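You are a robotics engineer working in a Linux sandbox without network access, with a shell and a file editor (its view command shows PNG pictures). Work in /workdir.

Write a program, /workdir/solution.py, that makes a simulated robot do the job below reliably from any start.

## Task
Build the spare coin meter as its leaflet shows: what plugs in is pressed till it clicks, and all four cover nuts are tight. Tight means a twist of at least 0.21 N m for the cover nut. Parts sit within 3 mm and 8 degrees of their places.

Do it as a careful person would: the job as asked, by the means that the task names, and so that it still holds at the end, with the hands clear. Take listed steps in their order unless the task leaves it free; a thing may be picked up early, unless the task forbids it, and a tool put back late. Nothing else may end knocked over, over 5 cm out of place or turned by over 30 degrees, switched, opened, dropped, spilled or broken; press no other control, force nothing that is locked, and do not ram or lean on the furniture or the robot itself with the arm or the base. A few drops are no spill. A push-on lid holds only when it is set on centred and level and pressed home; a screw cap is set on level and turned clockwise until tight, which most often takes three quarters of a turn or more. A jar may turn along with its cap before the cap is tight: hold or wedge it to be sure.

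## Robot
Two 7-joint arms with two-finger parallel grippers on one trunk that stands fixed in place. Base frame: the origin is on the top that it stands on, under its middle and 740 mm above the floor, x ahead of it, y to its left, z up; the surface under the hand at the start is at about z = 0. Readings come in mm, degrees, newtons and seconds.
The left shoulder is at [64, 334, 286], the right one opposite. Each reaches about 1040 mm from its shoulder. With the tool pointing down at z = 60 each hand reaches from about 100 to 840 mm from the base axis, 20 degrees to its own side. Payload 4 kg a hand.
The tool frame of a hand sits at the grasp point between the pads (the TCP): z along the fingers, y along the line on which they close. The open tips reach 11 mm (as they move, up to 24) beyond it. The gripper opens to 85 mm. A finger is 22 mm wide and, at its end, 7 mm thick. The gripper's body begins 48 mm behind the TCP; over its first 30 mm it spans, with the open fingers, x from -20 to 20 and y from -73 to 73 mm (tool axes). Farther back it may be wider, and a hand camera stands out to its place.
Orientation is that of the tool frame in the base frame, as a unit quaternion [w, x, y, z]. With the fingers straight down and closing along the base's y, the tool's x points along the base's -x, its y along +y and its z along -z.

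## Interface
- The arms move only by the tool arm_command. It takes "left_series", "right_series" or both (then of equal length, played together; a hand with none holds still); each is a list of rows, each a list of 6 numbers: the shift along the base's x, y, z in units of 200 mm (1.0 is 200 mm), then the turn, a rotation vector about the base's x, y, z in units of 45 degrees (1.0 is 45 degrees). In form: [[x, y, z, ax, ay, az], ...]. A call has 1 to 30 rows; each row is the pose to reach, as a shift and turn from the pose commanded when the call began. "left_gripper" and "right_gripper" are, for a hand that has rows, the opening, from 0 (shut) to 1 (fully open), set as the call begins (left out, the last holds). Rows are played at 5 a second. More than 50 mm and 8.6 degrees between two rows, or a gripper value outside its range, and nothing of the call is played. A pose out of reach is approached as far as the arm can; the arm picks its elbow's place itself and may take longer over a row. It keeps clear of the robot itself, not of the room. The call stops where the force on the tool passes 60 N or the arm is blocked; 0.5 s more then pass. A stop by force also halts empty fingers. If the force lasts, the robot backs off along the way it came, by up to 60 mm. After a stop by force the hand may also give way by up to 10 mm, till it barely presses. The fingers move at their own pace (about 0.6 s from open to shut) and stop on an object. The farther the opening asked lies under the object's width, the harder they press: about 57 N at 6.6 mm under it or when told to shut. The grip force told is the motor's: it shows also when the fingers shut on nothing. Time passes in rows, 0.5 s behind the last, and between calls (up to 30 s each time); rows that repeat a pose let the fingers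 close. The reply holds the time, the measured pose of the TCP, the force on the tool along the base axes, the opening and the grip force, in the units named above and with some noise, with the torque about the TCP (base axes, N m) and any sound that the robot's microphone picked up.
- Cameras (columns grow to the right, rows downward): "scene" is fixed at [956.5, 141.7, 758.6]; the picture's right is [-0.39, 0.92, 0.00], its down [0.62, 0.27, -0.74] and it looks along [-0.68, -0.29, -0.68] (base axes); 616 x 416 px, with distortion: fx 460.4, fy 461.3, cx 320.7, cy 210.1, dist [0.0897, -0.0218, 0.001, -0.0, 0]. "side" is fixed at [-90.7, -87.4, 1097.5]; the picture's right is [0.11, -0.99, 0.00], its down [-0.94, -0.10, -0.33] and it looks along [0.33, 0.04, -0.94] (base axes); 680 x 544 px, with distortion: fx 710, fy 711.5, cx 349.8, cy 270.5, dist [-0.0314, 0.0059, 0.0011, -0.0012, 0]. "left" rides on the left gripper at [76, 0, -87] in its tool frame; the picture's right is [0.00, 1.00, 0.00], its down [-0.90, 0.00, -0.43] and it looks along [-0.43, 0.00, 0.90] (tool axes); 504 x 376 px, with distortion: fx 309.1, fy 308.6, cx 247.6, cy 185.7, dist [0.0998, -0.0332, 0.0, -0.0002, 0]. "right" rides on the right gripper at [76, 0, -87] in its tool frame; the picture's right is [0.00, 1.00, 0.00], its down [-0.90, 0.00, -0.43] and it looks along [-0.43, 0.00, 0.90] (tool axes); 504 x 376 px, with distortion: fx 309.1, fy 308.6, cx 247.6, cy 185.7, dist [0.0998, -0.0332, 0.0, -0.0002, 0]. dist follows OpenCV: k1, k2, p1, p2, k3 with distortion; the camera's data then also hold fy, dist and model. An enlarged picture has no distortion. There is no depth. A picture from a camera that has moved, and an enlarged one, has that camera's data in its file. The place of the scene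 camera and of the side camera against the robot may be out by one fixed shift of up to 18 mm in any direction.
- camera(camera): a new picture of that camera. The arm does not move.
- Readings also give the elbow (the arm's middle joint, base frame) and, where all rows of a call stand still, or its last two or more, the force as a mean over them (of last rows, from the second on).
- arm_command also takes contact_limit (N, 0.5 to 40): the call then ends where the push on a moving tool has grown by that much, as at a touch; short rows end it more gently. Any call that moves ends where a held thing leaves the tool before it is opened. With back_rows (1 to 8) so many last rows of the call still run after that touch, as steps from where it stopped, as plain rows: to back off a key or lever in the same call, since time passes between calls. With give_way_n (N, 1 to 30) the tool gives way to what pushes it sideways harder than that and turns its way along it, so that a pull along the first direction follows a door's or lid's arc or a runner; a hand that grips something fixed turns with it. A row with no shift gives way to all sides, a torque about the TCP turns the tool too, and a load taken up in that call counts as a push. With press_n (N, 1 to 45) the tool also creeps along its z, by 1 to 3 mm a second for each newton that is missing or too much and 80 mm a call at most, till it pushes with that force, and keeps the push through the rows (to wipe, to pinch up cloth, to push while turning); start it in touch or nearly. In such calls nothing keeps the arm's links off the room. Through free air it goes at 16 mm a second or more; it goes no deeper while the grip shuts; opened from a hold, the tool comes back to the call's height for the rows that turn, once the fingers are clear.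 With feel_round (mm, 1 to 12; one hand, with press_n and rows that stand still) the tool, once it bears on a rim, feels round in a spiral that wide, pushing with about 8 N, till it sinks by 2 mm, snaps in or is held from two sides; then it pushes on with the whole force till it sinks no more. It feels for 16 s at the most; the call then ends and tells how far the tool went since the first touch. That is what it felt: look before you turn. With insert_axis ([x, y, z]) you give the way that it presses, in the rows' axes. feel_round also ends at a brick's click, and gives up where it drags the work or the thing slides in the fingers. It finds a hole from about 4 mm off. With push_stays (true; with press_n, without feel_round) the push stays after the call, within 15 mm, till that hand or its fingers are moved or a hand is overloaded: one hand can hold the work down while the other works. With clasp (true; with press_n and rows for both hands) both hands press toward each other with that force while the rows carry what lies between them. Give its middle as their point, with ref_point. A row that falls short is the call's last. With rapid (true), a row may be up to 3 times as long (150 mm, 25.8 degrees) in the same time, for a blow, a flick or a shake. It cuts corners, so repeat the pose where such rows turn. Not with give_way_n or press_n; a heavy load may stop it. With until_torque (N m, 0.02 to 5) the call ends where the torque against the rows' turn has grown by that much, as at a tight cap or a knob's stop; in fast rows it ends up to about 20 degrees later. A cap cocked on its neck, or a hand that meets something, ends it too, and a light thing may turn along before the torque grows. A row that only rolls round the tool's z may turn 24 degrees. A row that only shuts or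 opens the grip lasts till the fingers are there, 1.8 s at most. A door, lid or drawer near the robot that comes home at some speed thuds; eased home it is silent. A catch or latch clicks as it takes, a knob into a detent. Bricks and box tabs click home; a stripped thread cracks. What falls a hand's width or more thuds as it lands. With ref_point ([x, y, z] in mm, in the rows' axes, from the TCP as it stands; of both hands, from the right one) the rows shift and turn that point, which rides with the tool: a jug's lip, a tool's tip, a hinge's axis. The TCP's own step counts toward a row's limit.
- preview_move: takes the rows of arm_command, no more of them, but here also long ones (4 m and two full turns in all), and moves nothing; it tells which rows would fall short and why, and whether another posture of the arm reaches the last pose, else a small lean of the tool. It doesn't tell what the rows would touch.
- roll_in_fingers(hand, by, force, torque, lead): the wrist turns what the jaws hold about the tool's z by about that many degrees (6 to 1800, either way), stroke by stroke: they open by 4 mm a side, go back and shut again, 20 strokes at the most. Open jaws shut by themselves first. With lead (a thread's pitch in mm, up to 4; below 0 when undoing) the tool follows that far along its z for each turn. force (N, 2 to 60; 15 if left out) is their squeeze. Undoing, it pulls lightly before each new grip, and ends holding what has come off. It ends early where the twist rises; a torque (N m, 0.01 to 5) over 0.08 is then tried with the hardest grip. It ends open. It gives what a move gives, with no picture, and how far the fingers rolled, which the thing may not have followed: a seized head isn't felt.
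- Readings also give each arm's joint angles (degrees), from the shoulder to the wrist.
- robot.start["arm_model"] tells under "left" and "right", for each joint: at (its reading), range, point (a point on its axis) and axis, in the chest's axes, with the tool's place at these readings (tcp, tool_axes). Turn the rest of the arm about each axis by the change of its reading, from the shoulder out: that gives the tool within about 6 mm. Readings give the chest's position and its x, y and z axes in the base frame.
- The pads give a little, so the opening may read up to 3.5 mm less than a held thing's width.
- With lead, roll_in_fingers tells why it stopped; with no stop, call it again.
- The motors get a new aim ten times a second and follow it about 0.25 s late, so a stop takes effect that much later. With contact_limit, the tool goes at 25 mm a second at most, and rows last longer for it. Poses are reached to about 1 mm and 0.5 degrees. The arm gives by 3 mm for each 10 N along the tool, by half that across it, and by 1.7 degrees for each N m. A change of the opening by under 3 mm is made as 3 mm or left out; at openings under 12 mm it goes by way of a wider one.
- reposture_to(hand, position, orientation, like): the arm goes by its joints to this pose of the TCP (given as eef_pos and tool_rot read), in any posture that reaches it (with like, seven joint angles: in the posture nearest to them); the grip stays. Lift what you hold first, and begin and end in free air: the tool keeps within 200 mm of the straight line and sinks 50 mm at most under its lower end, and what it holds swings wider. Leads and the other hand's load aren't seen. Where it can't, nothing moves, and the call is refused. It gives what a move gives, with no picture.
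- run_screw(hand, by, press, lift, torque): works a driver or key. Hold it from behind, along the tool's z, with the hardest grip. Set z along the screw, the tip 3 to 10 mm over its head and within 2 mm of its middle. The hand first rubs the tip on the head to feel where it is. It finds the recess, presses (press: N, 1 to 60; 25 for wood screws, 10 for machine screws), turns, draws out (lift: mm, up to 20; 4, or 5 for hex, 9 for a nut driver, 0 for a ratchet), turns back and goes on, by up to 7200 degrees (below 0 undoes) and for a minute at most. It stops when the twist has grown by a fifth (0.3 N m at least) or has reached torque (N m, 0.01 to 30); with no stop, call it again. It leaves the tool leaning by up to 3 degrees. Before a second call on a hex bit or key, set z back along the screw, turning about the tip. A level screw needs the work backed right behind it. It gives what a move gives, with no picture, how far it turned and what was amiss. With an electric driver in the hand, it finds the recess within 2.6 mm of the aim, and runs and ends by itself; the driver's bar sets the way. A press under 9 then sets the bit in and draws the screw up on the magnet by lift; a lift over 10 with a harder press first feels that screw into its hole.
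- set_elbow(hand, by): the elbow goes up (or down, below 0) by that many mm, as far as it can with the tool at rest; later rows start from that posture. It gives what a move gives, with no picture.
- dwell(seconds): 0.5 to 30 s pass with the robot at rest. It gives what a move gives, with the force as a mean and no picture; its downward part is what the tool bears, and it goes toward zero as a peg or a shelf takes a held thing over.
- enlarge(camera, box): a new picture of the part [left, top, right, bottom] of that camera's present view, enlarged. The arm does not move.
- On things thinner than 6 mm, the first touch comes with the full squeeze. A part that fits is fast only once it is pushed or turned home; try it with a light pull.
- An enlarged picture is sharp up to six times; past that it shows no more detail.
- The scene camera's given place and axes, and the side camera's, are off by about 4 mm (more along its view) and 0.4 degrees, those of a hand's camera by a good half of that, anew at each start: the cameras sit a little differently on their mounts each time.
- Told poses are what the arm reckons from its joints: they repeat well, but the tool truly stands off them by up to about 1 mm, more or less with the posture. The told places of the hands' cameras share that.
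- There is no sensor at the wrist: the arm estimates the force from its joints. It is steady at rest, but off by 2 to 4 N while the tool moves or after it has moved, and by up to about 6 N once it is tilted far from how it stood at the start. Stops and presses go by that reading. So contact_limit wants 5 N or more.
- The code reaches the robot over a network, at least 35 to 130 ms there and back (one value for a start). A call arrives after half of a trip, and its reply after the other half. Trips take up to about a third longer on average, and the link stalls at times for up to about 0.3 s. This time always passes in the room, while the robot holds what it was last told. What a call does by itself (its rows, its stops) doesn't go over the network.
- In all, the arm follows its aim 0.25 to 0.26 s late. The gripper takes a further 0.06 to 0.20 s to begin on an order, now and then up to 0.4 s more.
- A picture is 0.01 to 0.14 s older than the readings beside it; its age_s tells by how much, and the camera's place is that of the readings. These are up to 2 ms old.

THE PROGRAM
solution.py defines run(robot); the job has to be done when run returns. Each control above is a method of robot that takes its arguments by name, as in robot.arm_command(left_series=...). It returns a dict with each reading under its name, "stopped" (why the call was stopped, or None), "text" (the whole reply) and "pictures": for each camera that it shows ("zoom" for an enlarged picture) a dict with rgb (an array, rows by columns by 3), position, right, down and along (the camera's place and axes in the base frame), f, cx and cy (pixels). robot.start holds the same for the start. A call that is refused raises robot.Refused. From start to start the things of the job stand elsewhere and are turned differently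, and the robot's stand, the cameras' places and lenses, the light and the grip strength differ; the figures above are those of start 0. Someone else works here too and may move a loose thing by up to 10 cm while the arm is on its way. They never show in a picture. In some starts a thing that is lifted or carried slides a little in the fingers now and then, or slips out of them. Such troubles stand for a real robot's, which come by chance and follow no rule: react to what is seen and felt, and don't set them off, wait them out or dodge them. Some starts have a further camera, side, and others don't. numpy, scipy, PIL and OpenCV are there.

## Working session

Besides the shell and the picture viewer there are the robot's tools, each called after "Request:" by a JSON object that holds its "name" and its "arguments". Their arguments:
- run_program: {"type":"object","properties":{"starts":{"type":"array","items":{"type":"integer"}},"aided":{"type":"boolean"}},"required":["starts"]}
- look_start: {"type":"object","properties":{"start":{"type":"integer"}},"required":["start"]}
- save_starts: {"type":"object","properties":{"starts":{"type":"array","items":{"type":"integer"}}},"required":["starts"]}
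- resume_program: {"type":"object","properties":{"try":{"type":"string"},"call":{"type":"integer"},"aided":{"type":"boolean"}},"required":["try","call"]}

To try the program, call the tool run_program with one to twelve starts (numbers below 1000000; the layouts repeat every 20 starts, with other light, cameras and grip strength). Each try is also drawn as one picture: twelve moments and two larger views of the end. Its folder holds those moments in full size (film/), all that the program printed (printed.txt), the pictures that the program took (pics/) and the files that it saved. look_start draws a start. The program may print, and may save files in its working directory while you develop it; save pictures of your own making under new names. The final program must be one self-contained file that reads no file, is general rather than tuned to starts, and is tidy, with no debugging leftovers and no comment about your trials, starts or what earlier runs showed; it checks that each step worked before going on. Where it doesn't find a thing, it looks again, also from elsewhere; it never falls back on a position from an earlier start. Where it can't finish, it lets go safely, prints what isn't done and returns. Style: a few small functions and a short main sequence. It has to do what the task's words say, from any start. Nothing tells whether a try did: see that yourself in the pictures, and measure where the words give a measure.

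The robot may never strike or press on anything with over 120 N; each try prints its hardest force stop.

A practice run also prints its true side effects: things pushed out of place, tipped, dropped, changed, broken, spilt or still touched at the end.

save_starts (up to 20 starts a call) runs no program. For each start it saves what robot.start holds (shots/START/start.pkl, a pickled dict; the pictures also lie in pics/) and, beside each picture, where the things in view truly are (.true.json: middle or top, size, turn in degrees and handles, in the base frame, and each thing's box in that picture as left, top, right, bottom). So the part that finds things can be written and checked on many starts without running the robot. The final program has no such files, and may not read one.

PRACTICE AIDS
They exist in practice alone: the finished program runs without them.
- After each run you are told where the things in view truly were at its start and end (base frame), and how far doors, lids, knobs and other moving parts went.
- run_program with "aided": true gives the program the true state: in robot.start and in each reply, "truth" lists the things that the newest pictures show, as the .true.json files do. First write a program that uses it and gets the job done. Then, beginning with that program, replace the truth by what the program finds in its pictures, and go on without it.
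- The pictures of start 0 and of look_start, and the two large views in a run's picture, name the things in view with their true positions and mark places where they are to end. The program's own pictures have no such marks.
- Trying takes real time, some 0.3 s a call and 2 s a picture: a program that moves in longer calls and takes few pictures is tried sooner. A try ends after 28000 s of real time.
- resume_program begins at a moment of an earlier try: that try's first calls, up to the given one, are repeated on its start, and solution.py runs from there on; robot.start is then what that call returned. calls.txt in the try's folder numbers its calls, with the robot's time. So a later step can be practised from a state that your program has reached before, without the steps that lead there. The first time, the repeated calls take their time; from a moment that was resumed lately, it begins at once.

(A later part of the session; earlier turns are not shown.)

```bash
cd /workdir && ls . src dev && cat mk.sh && cat src/10_geometry.py src/20_shapes.py
```

```text
.:
dev
mk.sh
pics
runs
shots
solution.py
src
start0

dev:
big0.pkl
big1.pkl
bundle.py
c1.py
c2.py
dv.py
e_d2.py
e_data.py
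e_geo.py
e_lib.py
e_m1.py
e_m2.py
e_m3.py
e_q.py
e_t.py
f1.py
f2.py
f3.py
g1.py
g2.pkl
g2.py
g2m.py
g3.pkl
g3.py
g4.pkl
g4.py
g5.pkl
g5.py
g5m.py
grip.py
h1.pkl
h1.py
h1m.py
id0.pkl
id1.pkl
k1.py
k10.py
k11.py
k12.py
k13.py
k14.py
k15.py
k16.py
k17.py
k18.py
k19.py
k2.py
k20.py
k3.py
k4.py
k5.py
k6.py
k7.py
k8.py
k9.py
lib0.py
m.png
m2.png
mont.py
motion0.py
mounts0.pkl
mounts1.pkl
par.sh
plan0.pkl
plan1.pkl
pr.sh
showdata.py
showgeo.py
showlog.py
str0.pkl
str1.pkl
tab.py

src:
10_geometry.py
20_shapes.py
30_parts.py
40_vision.py
50_arm.py
#!/bin/bash
cd /workdir
cat src/*.py "$@" > solution.py
import functools
import itertools

import cv2
import numpy as np
from scipy.ndimage import maximum_filter1d
from scipy.spatial.transform import Rotation

X, Y, Z = np.eye(3)


class Trouble(Exception):
    """A step did not work out."""


# ---------------------------------------------------------------- geometry (mm, degrees, 4 x 4 poses)

def unit(v):
    return v / (np.linalg.norm(v, axis=-1, keepdims=True) + 1e-12)


def shift(x=0.0, y=0.0, z=0.0):
    T = np.eye(4)
    T[:3, 3] = x, y, z
    return T


def turn(axis, degrees=1.0):
    T = np.eye(4)
    T[:3, :3] = Rotation.from_rotvec(np.multiply(axis, degrees), degrees=True).as_matrix()
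    return T


def rotation_vector(T):
    return Rotation.from_matrix(T[:3, :3]).as_rotvec(degrees=True)


def angle(a, b):
    return np.degrees(np.arccos(np.clip(np.sum(unit(a) * unit(b), -1), -1, 1)))


def swing(a, b):
    """The least turn that takes direction a to direction b."""
    return turn(unit(np.cross(a, b)), angle(a, b))


def heading(v):
    return np.degrees(np.arctan2(v[1], v[0]))


def wrap(degrees):
    return (degrees + 180) % 360 - 180


def inverse(T):
    return np.linalg.inv(T)


def carry(T, points):
    return points @ T[:3, :3].T + T[:3, 3]


def at(T, point):
    """The orientation of T at another place."""
    return shift(*(point - T[:3, 3])) @ T


def mismatch(A, B):
    """Distance and angle between two poses."""
    return np.linalg.norm(A[:3, 3] - B[:3, 3]), np.linalg.norm(rotation_vector(inverse(A) @ B))


# ---------------------------------------------------------------- shapes

class Shape:
    """A rigid thing: solids (boxes, cylinders, tubes) that hide and block, and points along its edges."""

    def __init__(self, frames=(), sizes=(), edges=(), kinds=()):
        self.frames = np.reshape(frames, (-1, 4, 4))   # pose of each solid
        self.sizes = np.reshape(sizes, (-1, 6))        # half sizes, half sizes of the bore, is it round
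        self.edges = np.reshape(edges, (-1, 4, 3))     # point, tangent, normals of the two faces
        self.kinds = np.reshape(kinds, (-1, 2))        # fillet radius, does it show only as an outline

    def __add__(self, other):
        return Shape(*(np.concatenate([getattr(self, key), getattr(other, key)]) for key in ("frames", "sizes", "edges", "kinds")))

    def middle(self):
        return (self.edges[:, 0].min(0) + self.edges[:, 0].max(0)) / 2

    def standing(self, R, foot):
        """Its pose with that orientation, its middle over the foot and its lowest edge level with it."""
        x, y, _ = foot - R[:3, :3] @ self.middle
        return shift(x, y, foot[2] - (self.edges[:, 0] @ R[2, :3]).min()) @ R

    def moved(self, T):
        edges = self.edges @ T[:3, :3].T
        edges[:, 0] += T[:3, 3]
        return Shape(T @ self.frames, self.sizes, edges, self.kinds)

    def near(self, points, margin):
        """Only the solids within the margin of the box round these points."""
        reach = np.einsum("mij,mj->mi", np.abs(self.frames[:, :3, :3]), self.sizes[:, :3]) + margin
        middle = self.frames[:, :3, 3]
        keep = ((middle + reach > points.min(0)) & (middle - reach < points.max(0))).all(1)
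        return Shape(self.frames[keep], self.sizes[keep])

    def local(self, points):
        return (points - self.frames[:, None, :3, 3]) @ self.frames[:, :3, :3]

    def corners(self, bore=False):
        """For each solid, the corners of it or of its bore."""
        ring = np.array([turn(Z, a)[:2, 0] for a in range(5, 360, 20)])
        p = np.where(self.sizes[:, None, 5:] > 0, ring, np.sign(ring)) * self.sizes[:, None, 3 * bore:3 * bore + 2]
        p = np.hstack([np.dstack([p, 0 * p[..., 0] + end * self.sizes[:, 2:3]]) for end in (-1, 1)])
        return p @ self.frames[:, :3, :3].transpose(0, 2, 1) + self.frames[:, None, :3, 3]

    def skin(self):
        """Points all over the solids."""
        found = []
        for frame, size in zip(self.frames, self.sizes):
            axes = [np.linspace(-1, 1, int(np.clip(half / 1.5, 2, 11)) + 1) for half in size[:3]]
            p = np.stack(np.meshgrid(*axes), -1).reshape(-1, 3)
            p = p[np.abs(p).max(1) == 1]
            if size[5]:
                p[:, :2] = unit(p[:, :2]) * np.abs(p[:, :2]).max(1, keepdims=True)
            found.append(carry(frame, p * size[:3]))
        return np.concatenate(found)

    def distance(self, points):
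        """How far each point is from the nearest solid, up to 30 mm; below 0 inside one."""
        solids = self.near(points, 30)
        p, size = np.abs(solids.local(points)), solids.sizes[:, None]
        across = np.where(size[..., 5:] > 0, np.hypot(p[..., :1], p[..., 1:2]), p[..., :2])
        bore = np.where(size[..., 3] > 0, (size[..., 3:5] - across).min(-1), -np.inf)
        gap = np.maximum(np.maximum((across - size[..., :2]).max(-1), p[..., 2] - size[..., 2]), bore)
        return gap.min(0, initial=30)

    def hides(self, points, eye):
        """Which points a solid hides from the eye."""
        solids = self.near(np.vstack([points, eye]), 0)
        p, size = solids.local(points), solids.sizes[:, None]
        ray = unit(solids.local(eye[None]) - p) + 1e-9

        def span(half):
            ends = np.stack([(-half - p) / ray, (half - p) / ray])
            low, high = ends.min(0), ends.max(0)
            a, b = (ray[..., :2] ** 2).sum(-1), (p * ray)[..., :2].sum(-1)
            root = np.sqrt(np.maximum(b * b - a * ((p[..., :2] ** 2).sum(-1) - half[..., 0] ** 2), 0))
            is_round = size[..., 5] > 0
            return (np.maximum(low[..., 2], np.where(is_round, (-b - root) / a, low[..., :2].max(-1))),
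                    np.minimum(high[..., 2], np.where(is_round, (root - b) / a, high[..., :2].min(-1))))

        enter, leave = span(size[..., :3] - 0.25)
        bore_in, bore_out = span(np.concatenate([size[..., 3:5] + 0.25, size[..., 2:3]], -1))
        enter = np.maximum(enter, 0)
        through_bore = (size[..., 3] > 0) & (bore_in <= enter) & (bore_out >= leave)
        return ((leave > enter) & ~through_bore).any(0)

    def outline(self, eye):
        """Points and tangents of the edges that face the eye, and which edges these are."""
        point, tangent, n1, n2 = self.edges.transpose(1, 0, 2)
        fillet, smooth = self.kinds.T
        sight = unit(eye - point)
        front1, front2 = (n1 * sight).sum(1) > 0, (n2 * sight).sum(1) > 0
        side = unit(np.cross(tangent, sight))
        side *= np.sign((side * (n1 + n2)).sum(1, keepdims=True))
        bulge = np.where((front1 != front2)[:, None], side, unit(n1 + n2)) - (n1 + n2)
        keep = (front1 != front2) | (front1 & (smooth == 0))
        return (point + fillet[:, None] * bulge)[keep], tangent[keep], keep


def loft(*levels, x=0.0, y=0.0, fillet=0.0, step=2.0):
    """A shape from its cross sections, (x size, y size, z) or (diameter, z): up the outside, then down a bore."""
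    is_round = len(levels[0]) == 2
    rings = np.array([(level[0] / 2, level[-2] / 2, level[-1]) for level in levels])
    profile = np.vstack([rings[0] * Z, rings, rings[-1] * Z])
    count = 4 * int(np.clip(rings[:, 0].max() * 1.6 / step, 4, 12)) if is_round else 4
    outs = [turn(Z, 360 * k / count)[:3, 0] for k in range(count)]
    edges, kinds, frames, sizes = [], [], [], []

    def normal(i, k):
        rise, out = profile[i + 1] - profile[i], outs[k % count]
        return unit(out * rise[2] - Z * (rise[:2] @ out[:2] ** 2))

    def corner(i, k):
        out = outs[k % count] + outs[(k + 1) % count]
        return ((unit(out) if is_round else out) + Z) * profile[i]

    def add(a, b, n1, n2, smooth=False):
        n = max(1, round((np.linalg.norm(b - a) - 2 * fillet) / step))
        if smooth or abs(n1 @ n2) < 0.99 or len(levels) == 1:
            a, b = a + unit(b - a) * fillet, b - unit(b - a) * fillet
            edges.extend((a + (b - a) * (j + 0.5) / n, unit(b - a), n1, n2) for j in range(n))
            kinds.extend([(0, 1) if smooth else (fillet, 0)] * n)

    for k, i in itertools.product(range(count), range(1, len(profile) - 1)):
        add(corner(i, k - 1), corner(i, k), normal(i - 1, k), normal(i, k))
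        if profile[i + 1, 2] > profile[i, 2]:
            add(corner(i, k), corner(i + 1, k), normal(i, k), normal(i, k + 1), is_round)
    bore = rings[-1, :2] * (rings[-1, 2] < rings[:, 2].max())
    for low, high in zip(rings, rings[1:]):
        if high[2] > low[2]:
            frames.append(shift(z=(low[2] + high[2]) / 2))
            sizes.append([*(np.minimum(low, high)[:2] - 0.2 * fillet), (high[2] - low[2]) / 2, *bore, is_round])
    return Shape(frames, sizes, edges, kinds).moved(shift(x, y))


def block(x_size, y_size, bottom, top, **more):
    return loft((x_size, y_size, bottom), (x_size, y_size, top), **more)


def rod(diameter, bottom, top, **more):
    return loft((diameter, bottom), (diameter, top), **more)


def wire(*corners, step=2.0):
    """Sharp edges from corner to corner, and their mirror images in x and y."""
    edges = []
    for signs in itertools.product((1, -1), (1, -1), (1,)):
        for a, b in zip(np.multiply(corners, signs), np.multiply(corners[1:], signs)):
            n = max(1, round(np.linalg.norm(b - a) / step))
            edges.extend((a + (b - a) * (j + 0.5) / n, unit(b - a), Z, -Z) for j in range(n))
    return Shape(edges=edges, kinds=np.zeros((len(edges), 2)))


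def union(shapes):
    return sum(shapes, Shape())


def solid(shapes):
    """These shapes without their edges."""
    return union(Shape(shape.frames, shape.sizes) for shape in shapes)


class Relief:
    """How high things stand at each millimetre of the table, with a margin round them."""
    CORNER = np.array([-400, -900])

    def __init__(self, shape, margin):
        heights = np.zeros((1800, 1500), np.float32)
        for frame, outer, bore in sorted(zip(shape.frames, shape.corners(), shape.corners(True)), key=lambda solid: solid[1][:, 2].max()):
            rings = (outer, bore) if frame[2, 2] > 0.99 and np.ptp(bore[:, 0]) > 10 else (outer,)
            cv2.fillPoly(heights, [cv2.convexHull(self.cells(ring)) for ring in rings], outer[:, 2].max())
        self.heights = cv2.dilate(heights, disc(margin) if margin < 8 else np.ones((2 * margin + 1,) * 2))

    def cells(self, points):
        return np.clip(np.rint(points[..., :2] - self.CORNER), 0, (1499, 1799)).astype(np.int32)

    def under(self, points):
        cells = self.cells(points)
        return self.heights[cells[..., 1], cells[..., 0]]

    def gaps(self, points):
        return points[..., 2] - self.under(points)

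    def gap(self, points):
        """How far these points could sink before one of them touches."""
        return self.gaps(points).min()


def disc(radius):
    return cv2.getStructuringElement(cv2.MORPH_ELLIPSE, (2 * round(radius) + 1,) * 2)
```

```bash
cd /workdir && cat src/30_parts.py src/40_vision.py
```

```text
# ---------------------------------------------------------------- the meter, as its leaflet shows it

def collar(x_size, y_size, wall, bottom, top, chamfer=0, **more):
    a, b = x_size - 2 * wall, y_size - 2 * wall
    mouth = [(a + 2 * chamfer, b + 2 * chamfer, top)] * (chamfer > 0) + [(a, b, top - chamfer)]
    return loft((x_size, y_size, bottom), (x_size, y_size, top), *mouth, (a, b, bottom), **more)


def module(body, plug, top):
    """A plug-in module: a body on a chamfered plug."""
    (a, b, height), (pa, pb, length) = body, plug
    return block(a, b, length, height, fillet=1.4) + loft((pa - 3, pb - 3, 0), (pa, pb, 1.5), (pa, pb, length)) + top


STUDS = [(x, y) for x in (-87, 87) for y in (-97, 97)]
PINS = [(-68, -43), (68, -43), (-68, 43)]

ROBOT = union([*(rod(96, 0, 300, x=60, y=y) + block(30, 60, 0, 80, x=15, y=y) for y in (-330, 330)), rod(100, 0, 400), block(100, 60, 0, 110, x=50)])

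SHAPES = {
    "left mat": block(309, 240, 0, 9, step=5) + solid(block(150, 10, 9, 21, x=36, y=y) for y in (-55, 55)),
    "right mat": (block(309, 258, 0, 9, step=5) + collar(23, 33, 5, 9, 17, x=-3.5, y=-43.5) + collar(25, 25, 5, 9, 17, x=-1, y=-100)
                  + solid(block(80, 8, 9, 17, x=95, y=y) for y in (-4, 86))),
    "leaflet": (loft((300, 420, 0), x=150, step=5) + solid(block(10, 420, -3, 0, x=x, step=100) for x in range(5, 300, 10))
                ).moved(shift(z=3.5) @ turn(Y, -60)),
    "case": union([
        loft((200, 220, 0), (200, 220, 49), (191.8, 211.8, 49), (191.8, 211.8, 5), step=5), solid([block(196, 216, 0, 5)]),
        *(rod(18, 5, 48.7, x=x, y=y, step=3) + rod(5.5, 48.7, 66.7, x=x, y=y, step=3) for x, y in STUDS),
        *(rod(9.2, 5, 13, x=x, y=y + 52) for x, y in PINS + [(68, 43)]), *(rod(4, 13, 22, x=x, y=y + 52) for x, y in PINS),
        collar(48, 32, 3, 5, 16.8, x=-50, y=-28, step=3), collar(29.3, 19.3, 4.5, 5, 14.7, x=22, y=-28, step=3),
        collar(118.3, 48, 3.1, 5, 14.7, y=-77.9, step=3)]),
    "board": union([
        block(150, 100, 0, 1.6, step=3), *(loft((6.2, 1.6), x=x, y=y) for x, y in PINS),
        collar(26, 32, 3.75, 1.6, 9.7, 1.2, x=-48, y=-16), collar(34, 24, 3.75, 1.6, 9.7, 1.2, x=48, y=-16),
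        collar(50, 22, 3.75, 1.6, 9.7, 1.2, y=32), loft((20, 1.6), (20, 9.7), (14.7, 9.7), (12.4, 8.5), (12.4, 1.6), x=-48, y=28),
        block(30, 26, 1.6, 25.4, y=-14, fillet=0.6), block(15, 29, 1.6, 26.2, y=-14, fillet=1.5),
        rod(10.5, 1.6, 40, x=50, y=30), rod(5.5, 40, 51, x=50, y=30)]),
    "cover": union([
        block(200, 220, 0, 3, step=5), *(loft((7, 3), x=x, y=y) for x, y in STUDS), loft((47.2, 17.2, 3), y=84),
        loft((14.3, 3), x=50, y=82), loft((38, 14.2, 3), x=-50, y=-28), block(59, 13, 3, 21.7, y=4, fillet=1.5)]),
    "timer": module((32, 22, 30), (26, 16, 7), loft((26, 16, 30))),
    "relay": module((24, 30, 30), (18, 24, 7), loft((18, 24, 30))),
    "fuse": loft((18, 7), (18, 25.3), (12, 27)) + loft((9.3, 0), (11.9, 1.3), (11.9, 7)),
    "display": module((52, 22, 30), (42, 14, 7), loft((46, 16, 30))),
    "sensor": module((28, 16, 27), (20, 10, 9), block(24, 3.5, 27, 28.4)),
    "chute": loft((37, 21, 0), (40, 24, 1.5), (40, 24, 35.5)) + loft((40, 16, 35.5), (40, 16, 38), (36, 12, 38), (32, 8, 35.8)),
    "token box": collar(110, 40, 3, 4.3, 40) + block(6, 34, 4.3, 40) + block(110, 40, 0, 4.3),
    "nut": rod(15.7, 0, 4.3) + loft((27.7, 4.3), (27.7, 13.2), (27, 14), (8.2, 14), (6.6, 13)) + loft((7, 0)).moved(turn(X, 180)),
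    "mouthpiece": (block(37, 11, 0, 4.8) + loft((48, 22, 4.8), (48, 22, 17), (36, 10, 17), (30, 3.7, 13.8))
                   + wire((18, 5, 17), (18, 11, 17), (15, 11, 13.8), (15, 11, 17), (15, 5, 17))),
    "cap": rod(23.8, 0, 15.4, fillet=1.8) + loft((7, 0)).moved(turn(X, 180)),
}


# ---------------------------------------------------------------- seeing

class View:
    """An undistorted picture, its camera's pose, and what of the hand stands in front of it."""

    def __init__(self, picture, mount, blind):
        self.told = np.eye(4)
        self.told[:3] = np.transpose([picture[k] for k in ("right", "down", "along", "position")])
        self.pose, self.blind = self.told @ mount, blind
        self.f, self.centre = picture["f"], np.array([picture["cx"], picture["cy"]])
        self.rgb = picture["rgb"]
        self.size = np.array(self.rgb.shape[1::-1])

    def slopes(self):
        fine, broad = (cv2.GaussianBlur(self.rgb.astype(np.float32), (0, 0), blur) for blur in (0.9, 5))
        return [cv2.Sobel(fine, -1, *order, scale=1 / 8) / (broad + 25) for order in ((1, 0), (0, 1))]

    @property
    def eye(self):
        return self.pose[:3, 3]

    def project(self, points):
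        """Pixels of the points, and the pixels per mm there."""
        p = (points - self.eye) @ self.pose[:3, :3]
        scale = self.f / np.maximum(p[..., 2], 1)
        return p[..., :2] * scale[..., None] + self.centre, scale

    def sees(self, points, others):
        pixels = self.project(points)[0]
        seen = ((pixels > 3) & (pixels < self.size - 4)).all(1)
        if seen.any():
            seen[seen] = ~(self.blind + others).hides(points[seen], self.eye)
        return seen

    def uncovered(self, shape):
        """The mask of the pixels that neither the hand nor this shape takes up."""
        mask = np.ones(self.size[::-1], np.uint8)
        for corners in self.project((self.blind + shape).corners())[0]:
            cv2.fillConvexPoly(mask, cv2.convexHull(np.rint(corners).astype(np.int32)), 0)
        return cv2.erode(mask, disc(3))

    def match(self, points, tangents, reach):
        """For each point of an edge: the picture's edge nearby, as a direction, a distance along it and a weight."""
        pixels, scale = self.project(points)
        along = unit(self.project(points + tangents)[0] - pixels)
        across = along[:, ::-1] * (1, -1)
        span = int(reach * scale.mean() + 2.5)
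        steps = np.arange(-span, span + 1)
        grid = (pixels[:, None] + steps[:, None] * across[:, None]).astype(np.float32)
        gx, gy = (cv2.remap(g, grid, None, cv2.INTER_LINEAR) for g in self.slopes)
        crossing, running = (np.linalg.norm(gx * d[:, :1, None] + gy * d[:, 1:, None], axis=2) for d in (across, along))
        before, here, after = crossing[:, :-2], crossing[:, 1:-1], crossing[:, 2:]
        strength = np.maximum(here - 2.5 * running[:, 1:-1], 0) * (here >= before) * (here > after)
        offset = (steps[1:-1] + 0.5 * (after - before) / np.maximum(2 * here - before - after, 1e-6) * (strength > 0))
        offset = offset / scale[:, None]
        weight = strength ** 2 / (strength ** 2 + 0.015 ** 2)
        best = np.argmax(weight * strength ** 0.15 * np.exp(-2 * (offset / (reach + 1 / scale.mean())) ** 2), 1)
        rows = np.arange(len(points))
        direction = unit(np.cross(tangents, points - self.eye))
        direction *= np.sign(((direction @ self.pose[:3, :2]) * across).sum(1, keepdims=True))
        return direction, offset[rows, best], weight[rows, best]

    def ways(self, points, tangents):
        """Which of 12 directions the edges take in the picture."""
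        return np.rint(heading((self.project(points + tangents)[0] - self.project(points)[0]).T) / 15).astype(int) % 12

    def edge_maps(self, pixel):
        """How clearly an edge runs through each place, for 12 directions, in pixels of the given size."""
        gx, gy = self.slopes
        xx, xy, yy = ((a * b).sum(2) for a, b in ((gx, gx), (gx, gy), (gy, gy)))
        maps = []
        for a in np.radians(np.arange(12) * 15):
            running = xx * np.cos(a) ** 2 + xy * np.sin(2 * a) + yy * np.sin(a) ** 2
            strength = np.maximum(np.sqrt(np.abs(xx + yy - running)) - 2.5 * np.sqrt(np.abs(running)), 0)
            clear = cv2.blur((strength ** 2 / (strength ** 2 + 0.015 ** 2)).astype(np.float32), (2, 2))
            clear = cv2.GaussianBlur(cv2.dilate(clear, disc(pixel / 2)), (0, 0), 0.3 * pixel)
            maps.append(cv2.resize(clear, None, fx=1 / pixel, fy=1 / pixel, interpolation=cv2.INTER_AREA))
        return np.array(maps)


PLAN = np.stack(np.meshgrid(np.arange(-90, 690, 1.5), np.arange(690, -600, -1.5), [0]), -1)[:, :, 0]


def from_above(views, z, covering=ROBOT, ground=None):
    """One view from straight above, put together as if everything lay at the height z (over the ground), and where it shows anything."""
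    points = PLAN + Z * (z + ground.under(PLAN)[..., None] if ground else z)
    layers = []
    for view in views:
        pixels = view.project(points)[0].astype(np.float32)
        shown = cv2.remap(view.uncovered(covering), pixels, None, cv2.INTER_NEAREST) > 0
        if ground:
            rays = view.eye - points[shown]
            shown[shown] = np.all([ground.gaps(points[shown] + rays * rise / rays[:, 2:]) > 0 for rise in (8, 16, 26, 38)], 0)
        layers.append(np.where(shown[..., None], cv2.remap(view.rgb, pixels, None, cv2.INTER_LINEAR), np.int16(999)))
    layers = np.sort(layers, 0)
    count = (layers[..., :1] < 999).sum(0, keepdims=True)
    median = sum(np.take_along_axis(layers, k, 0)[0] for k in (np.maximum(count - 1, 0) // 2, count // 2)) / 2
    picture = dict(rgb=np.minimum(median, 255).astype(np.uint8), right=X, down=-Y, along=-Z, position=PLAN[0, 0] + 1e7 * Z, f=1e7 / 1.5, cx=0, cy=0)
    return View(picture, np.eye(4), Shape()), count[0, ..., 0] > 0


def visible_edges(shape, T, view, others):
    """The shape cut down to the edges that this view can show."""
    placed = shape.moved(T)
    points, tangents, keep = placed.outline(view.eye)
    keep[keep] = view.sees(points, placed + others) & (angle(tangents, points - view.eye) % 165 > 15)
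    return Shape(edges=shape.edges[keep], kinds=shape.kinds[keep])


def edge_equations(edges, T, view, reach):
    """Weighted equations for the small move of the shape (turn about its origin, shift) that the view asks for."""
    points, tangents, _ = edges.moved(T).outline(view.eye)
    if len(points) == 0:
        return np.zeros((0, 6)), np.zeros(0), np.zeros(0)
    direction, offset, weight = view.match(points, tangents, reach)
    tolerance = max(0.4 * reach, 0.8 / view.project(T[:3, 3])[1])
    weight = weight / (1 + (offset / tolerance) ** 4)
    return np.hstack([np.cross(points - T[:3, 3], direction) * np.pi / 180, direction]), offset, weight


def nudge(T, step):
    return at(turn(step[:3]) @ T, T[:3, 3] + step[3:])


def fit(shape, T, views, others=Shape(), reaches=(4, 2.5, 1.5, 0.8), stiffness=np.zeros((6, 6))):
    """Moves the shape onto the edges in the views. Gives its pose, the share of its edges found, and their number."""
    moved = np.zeros(6)
    for reach in reaches:
        seen = [visible_edges(shape, T, view, others) for view in views]
        for _ in range(3):
            J, offset, weight = map(np.concatenate, zip(*(edge_equations(e, T, v, reach) for e, v in zip(seen, views))))
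            step = np.linalg.solve((J.T * weight) @ J + stiffness + 0.2 * np.eye(6), J.T @ (weight * offset) - stiffness @ moved)
            T, moved = nudge(T, step), moved + step
    return T, weight.sum() / (len(weight) + 10), len(weight)


def lattice(span, cell):
    return np.stack(np.meshgrid(*(np.arange(-(s // cell), s // cell + 1) * cell for s in span)), -1).reshape(-1, 3)


def capture(shape, T, views, others=Shape(), span=(6, 6, 6), cell=1.2):
    """Shifts the shape, within the span, to where most of its edges lie on edges of the views."""
    moves, score = lattice(span, cell), 0
    for view in views:
        points, tangents, _ = visible_edges(shape, T, view, others).moved(T).outline(view.eye)
        if len(points):
            every, pixel = 1 + len(points) // 300, cell * view.project(points)[1].mean()
            maps = view.edge_maps(pixel)
            u, v = np.clip((view.project(points[::every] + moves[:, None])[0] + 0.5) / pixel, 0, np.array(maps.shape[:0:-1]) - 1).astype(int).T
            score = score + every * maps[view.ways(points, tangents)[::every, None], v, u].sum(0)
    return shift(*moves[np.argmax(score - 1e-3 * np.linalg.norm(moves, axis=1))]) @ T


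def sphere(count):
    """Directions spread evenly over a sphere."""
    z = 1 - (2 * np.arange(count) + 1) / count
    a = np.arange(count) * np.pi * (3 - 5 ** 0.5)
    return np.stack([np.sqrt(1 - z * z) * np.cos(a), np.sqrt(1 - z * z) * np.sin(a), z], 1)


SIGHTS = np.vstack([Z, sphere(250)])


@functools.cache
def aspect(shape, sight):
    """Some points and tangents of the edges that show from far off in one of the SIGHTS."""
    eye = shape.middle + 2000 * SIGHTS[sight]
    points, tangents, _ = shape.outline(eye)
    shown = ~shape.hides(points, eye) & (angle(tangents, SIGHTS[sight]) % 165 > 15)
    every = 1 + len(shape.edges) // 400
    return points[shown][::every], tangents[shown][::every]


def search(shape, turns, foot, span, views, cell=1.5, count=8):
    """The likeliest poses of the shape with one of these orientations, standing within the span of that place."""
    moves, tables, middle = lattice(span, cell), [], foot + shape.middle[2] * Z
    for view in views:
        centre, scale = view.project(middle)
        lookup = np.rint((view.project(middle + moves)[0] - centre) / (scale * cell)).astype(int)
        u, v = np.abs(lookup).max(0)
        maps = np.pad(100 * view.edge_maps(scale * cell) - 45, ((0, 0), (v, v), (u, u))).astype(np.int16)
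        windows = np.lib.stride_tricks.sliding_window_view(maps, (2 * v + 1, 2 * u + 1), (1, 2))
        tables.append((view, scale * cell, windows, (lookup + (u, v)) @ (1, 2 * u + 1)))
    found = []
    for R in turns:
        T, score = shape.standing(R, foot), 0
        for view, pixel, windows, lookup in tables:
            points, tangents = aspect(shape, np.argmax(SIGHTS @ ((view.eye - middle) @ R[:3, :3])))
            points, tangents = carry(T, points), carry(R, tangents)
            u, v = np.clip((view.project(points)[0] + 0.5) / pixel, 0, np.array(windows.shape[2:0:-1]) - 1).astype(int).T
            score = score + windows[view.ways(points, tangents), v, u].sum(0, dtype=np.int16).ravel()[lookup].astype(int)
        found.append((score.max(), shift(*moves[score.argmax()]) @ T))
    best = []
    for _, T in sorted(found, key=lambda pair: -pair[0]):
        if all(distance > 6 or degrees > 25 for distance, degrees in (mismatch(T, other) for other in best)):
            best.append(T)
        if len(best) == count:
            break
    return best
```

```bash
cd /workdir && cat src/50_arm.py
```

```text
# ---------------------------------------------------------------- the arms

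DOWN = turn(X, 180)                                              # tool pointing down, its camera on the +x side
CAMERA = shift(76, 0, -86) @ turn(Y, -25.52) @ turn(Z, 90)       # a hand camera in its tool's frame
WRIST = 310                                                      # from the wrist's centre to the TCP
OPEN = 85


def tip_depth(width):
    """How far the finger tips reach beyond the TCP."""
    return np.sqrt(57.15 ** 2 - (width / 2 - 4.9) ** 2) - 32.3


@functools.cache
def hand_shape(width, camera=True):
    tip = tip_depth(width)
    parts = [block(22, 7, tip - 37.5, tip, y=side * (width / 2 + 3.5), step=3) for side in (-1, 1)]
    parts += [block(15, 7, tip - 45, tip - 6.5, y=side * (width / 2 + 10.5), step=4) for side in (-1, 1)]
    parts += [block(32, width + 70, tip - 56, tip - 42, step=8), block(39, 0.6 * width + 104, tip - 72, tip - 56, step=8),
              block(40, 0.3 * width + 128, -100, tip - 72, step=10), rod(80, -160, -98, step=10),
              rod(94, -WRIST, -160, step=20), block(26, 40, -123, -83, x=-42, step=8)]
    if camera:
        parts += [block(38, 26, -26, 1, step=8).moved(CAMERA), block(36, 16, -128, -105, x=55, step=8)]
    return union(parts)


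@functools.cache
def hand_skin(width):
    return hand_shape(width).skin()


def rows_to(start, poses):
    """The rows of arm_command that lead through these poses."""
    rows, last = [], np.zeros(3)
    for T in poses:
        v = rotation_vector(T @ inverse(start))
        last = min((v + k * 360 * unit(v) for k in (-1, 0, 1)), key=lambda w: np.linalg.norm(w - last))
        rows.append([*((T[:3, 3] - start[:3, 3]) / 200).tolist(), *(last / 45).tolist()])
    return rows


def straight(A, B, step=45.0):
    """Poses along the straight way from A to B."""
    distance, degrees = mismatch(A, B)
    count = int(max(distance / step, degrees / 8)) + 1
    v = rotation_vector(B @ inverse(A))
    return [at(turn(v, k / count) @ A, A[:3, 3] + (B[:3, 3] - A[:3, 3]) * k / count) for k in range(1, count + 1)]


class Arm:
    def __init__(self, robot, name):
        self.robot, self.name, self.reply = robot, name, robot.start
        self.side = 1 if name == "left" else -1
        self.shoulder = np.array([60.0, 330 * self.side, 286])
        self.mount = np.eye(4)

    def read(self, key):
        return self.reply[f"{self.name}_{key}"]

    @property
    def tool(self):
        T = shift(*self.read("eef_pos"))
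        T[:3, :3] = Rotation.from_quat(np.roll(self.read("tool_rot"), -1)).as_matrix()
        return T

    def posture(self, T):
        """A tool pose as the wrist's bearing and radius, the TCP's height, two leans and the twist."""
        wrist = carry(T, -WRIST * Z) - self.shoulder
        local = turn(Z, -heading(wrist)) @ T
        lean = swing(-Z, local[:3, 2])
        twist = heading((inverse(lean @ DOWN) @ local)[:3, 0])
        return np.array([heading(wrist), np.hypot(*wrist[:2]), T[2, 3], *rotation_vector(lean)[:2], twist])

    def pose(self, bearing, radius, height, lean_x=0, lean_y=0, twist=0):
        T = turn(Z, bearing) @ turn([lean_x, lean_y, 0]) @ DOWN @ turn(Z, twist)
        x, y, _ = self.shoulder + radius * turn(Z, bearing)[:3, 0] + WRIST * T[:3, 2]
        return shift(x, y, height) @ T

    def reaches(self, T):
        bearing, radius, *_, twist = self.posture(T)
        stretch = np.linalg.norm(carry(T, -WRIST * Z) - self.shoulder)
        return 250 < stretch < 722 and radius > 150 and abs(twist) < 160 and -88 < bearing * self.side < 120

    def route(self, T, start=None):
        """Poses that swing the arm round its shoulder to T, without winding the wrist through its end stop."""
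        a, b = self.posture(self.tool if start is None else start), self.posture(T)
        if start is None:
            joints = self.read("joint angles")
            wound = (joints[4] + joints[6]) * self.side
            a[5] = wound + wrap(a[5] - wound)
        for count in itertools.count(1):
            poses = [self.pose(*(a + (b - a) * k / count)) for k in range(count + 1)]
            if all(distance < 47 and degrees < 8.2 for distance, degrees in map(mismatch, poses, poses[1:])):
                return poses[1:]

    def play(self, poses, width=None, **options):
        """Moves through the poses. Gives the reason if the move was stopped."""
        if width is not None:
            options[f"{self.name}_gripper"] = float(width) / OPEN
        for first in range(0, len(poses), 30):
            rows = rows_to(self.tool, poses[first:first + 30])
            self.reply = self.robot.arm_command(**{f"{self.name}_series": rows}, **options)
            if self.reply["stopped"]:
                return self.reply["stopped"]

    def way_to(self, T, room, load):
        """Poses that lead to T, well over everything in the room."""
        body = np.vstack([hand_skin(OPEN), *(shape.skin() for shape in load)])
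        way = [self.tool, *self.route(T)]
        lifts = maximum_filter1d([max(0, 15 - room.gap(carry(P, body))) for P in way], 3)
        way = [self.tool, *(shift(z=lift) @ P for lift, P in zip(lifts, way)), T]
        return [P for A, B in zip(way, way[1:]) if max(mismatch(A, B)) > 0.1 for P in straight(A, B)] + [T]

    def can_follow(self, poses):
        rows = rows_to(self.tool, poses[::-1 - len(poses) // 30][::-1])
        return "fall short" not in self.robot.preview_move(**{f"{self.name}_series": rows})["text"]

    def unwind(self):
        """Rises and brings the arm back into its plain posture."""
        self.play(straight(self.tool, shift(z=max(0, 380 - self.tool[2, 3])) @ self.tool))
        bearing = np.clip(self.posture(self.tool)[0], -60, 60)
        T = self.pose(bearing, 330, 380)
        self.reply = self.robot.reposture_to(hand=self.name, position=T[:3, 3].tolist(), like=[-self.side * bearing, 20, 0, 80, 0, 80, 0],
                                             orientation=np.roll(Rotation.from_matrix(T[:3, :3]).as_quat(), 1).tolist())

    def travel(self, T, room, *load):
        way = self.way_to(T, room, load)
        if not self.can_follow(way):
            print("UNWIND", self.name, self.posture(T).round(), self.read("joint angles"))
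            self.unwind()
            way = self.way_to(T, room, load)
            if not self.can_follow(way):
                raise Trouble(f"the {self.name} arm cannot get there")
        stopped = self.play(way)
        if stopped:
            raise Trouble(stopped)

    def viewpoint(self, target, bearing, slant, distance, leeway):
        """The easiest tool pose that has the camera there, seen from the target, and the target in its picture."""
        outward = turn(Z, self.side * max(-65, self.side * heading(target - self.shoulder)))
        sight = -(outward @ turn(Z, bearing) @ turn(Y, slant))[:3, 2]
        camera = outward @ DOWN @ CAMERA
        seen = sight @ camera[:3, :3]
        seen = np.append(np.clip(seen[:2] / seen[2], (-leeway, -0.7 * leeway), (leeway, -0.05)), 1)
        return at(swing(camera[:3, :3] @ seen, sight) @ camera, target - distance * sight) @ inverse(CAMERA)

    def viewpoints(self, target, size, room, bearings=(-100, 0, 100)):
        """Free tool poses that show so many mm round the target from about these bearings."""
        distance = 190 + 0.45 * size
        for bearing in bearings:
            for farther, outer in sorted(itertools.product(range(9), range(-2, 6)), key=lambda pair: pair[0] + abs(pair[1])):
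                T = self.viewpoint(target, bearing * (1 - outer / 8), (28 if bearing else 20) + 4 * outer, distance + 20 * farther,
                                   0.6 - size / 2 / distance)
                if self.reaches(T) and room.gap(carry(T, hand_skin(OPEN))) > 15:
                    yield T
                    break

    def picture(self, target=None, size=None):
        """A view from where the hand is: all of it, or enlarged to show so many mm round the target."""
        lens = self.robot.start["pictures"][self.name]
        full = np.array(lens["rgb"].shape[1::-1])
        low, high = full * 0, full
        if target is not None:
            p = carry(inverse(self.tool @ CAMERA @ self.mount), target)
            bend = 1 + lens["dist"][0] * (p[:2] @ p[:2]) / p[2] ** 2
            half = np.clip(size / 2 * lens["f"] / p[2] / full[1], 1 / 12, 1 / 2) * full
            middle = np.clip(p[:2] / p[2] * lens["f"] * bend + (lens["cx"], lens["cy"]), half, full - half)
            low, high = middle - half, middle + half
        reply = self.robot.enlarge(camera=self.name, box=[round(v) for v in (*low, *high)])
        return View(reply["pictures"]["zoom"], self.mount, hand_shape(round(self.read("width")), False).moved(self.tool))
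```

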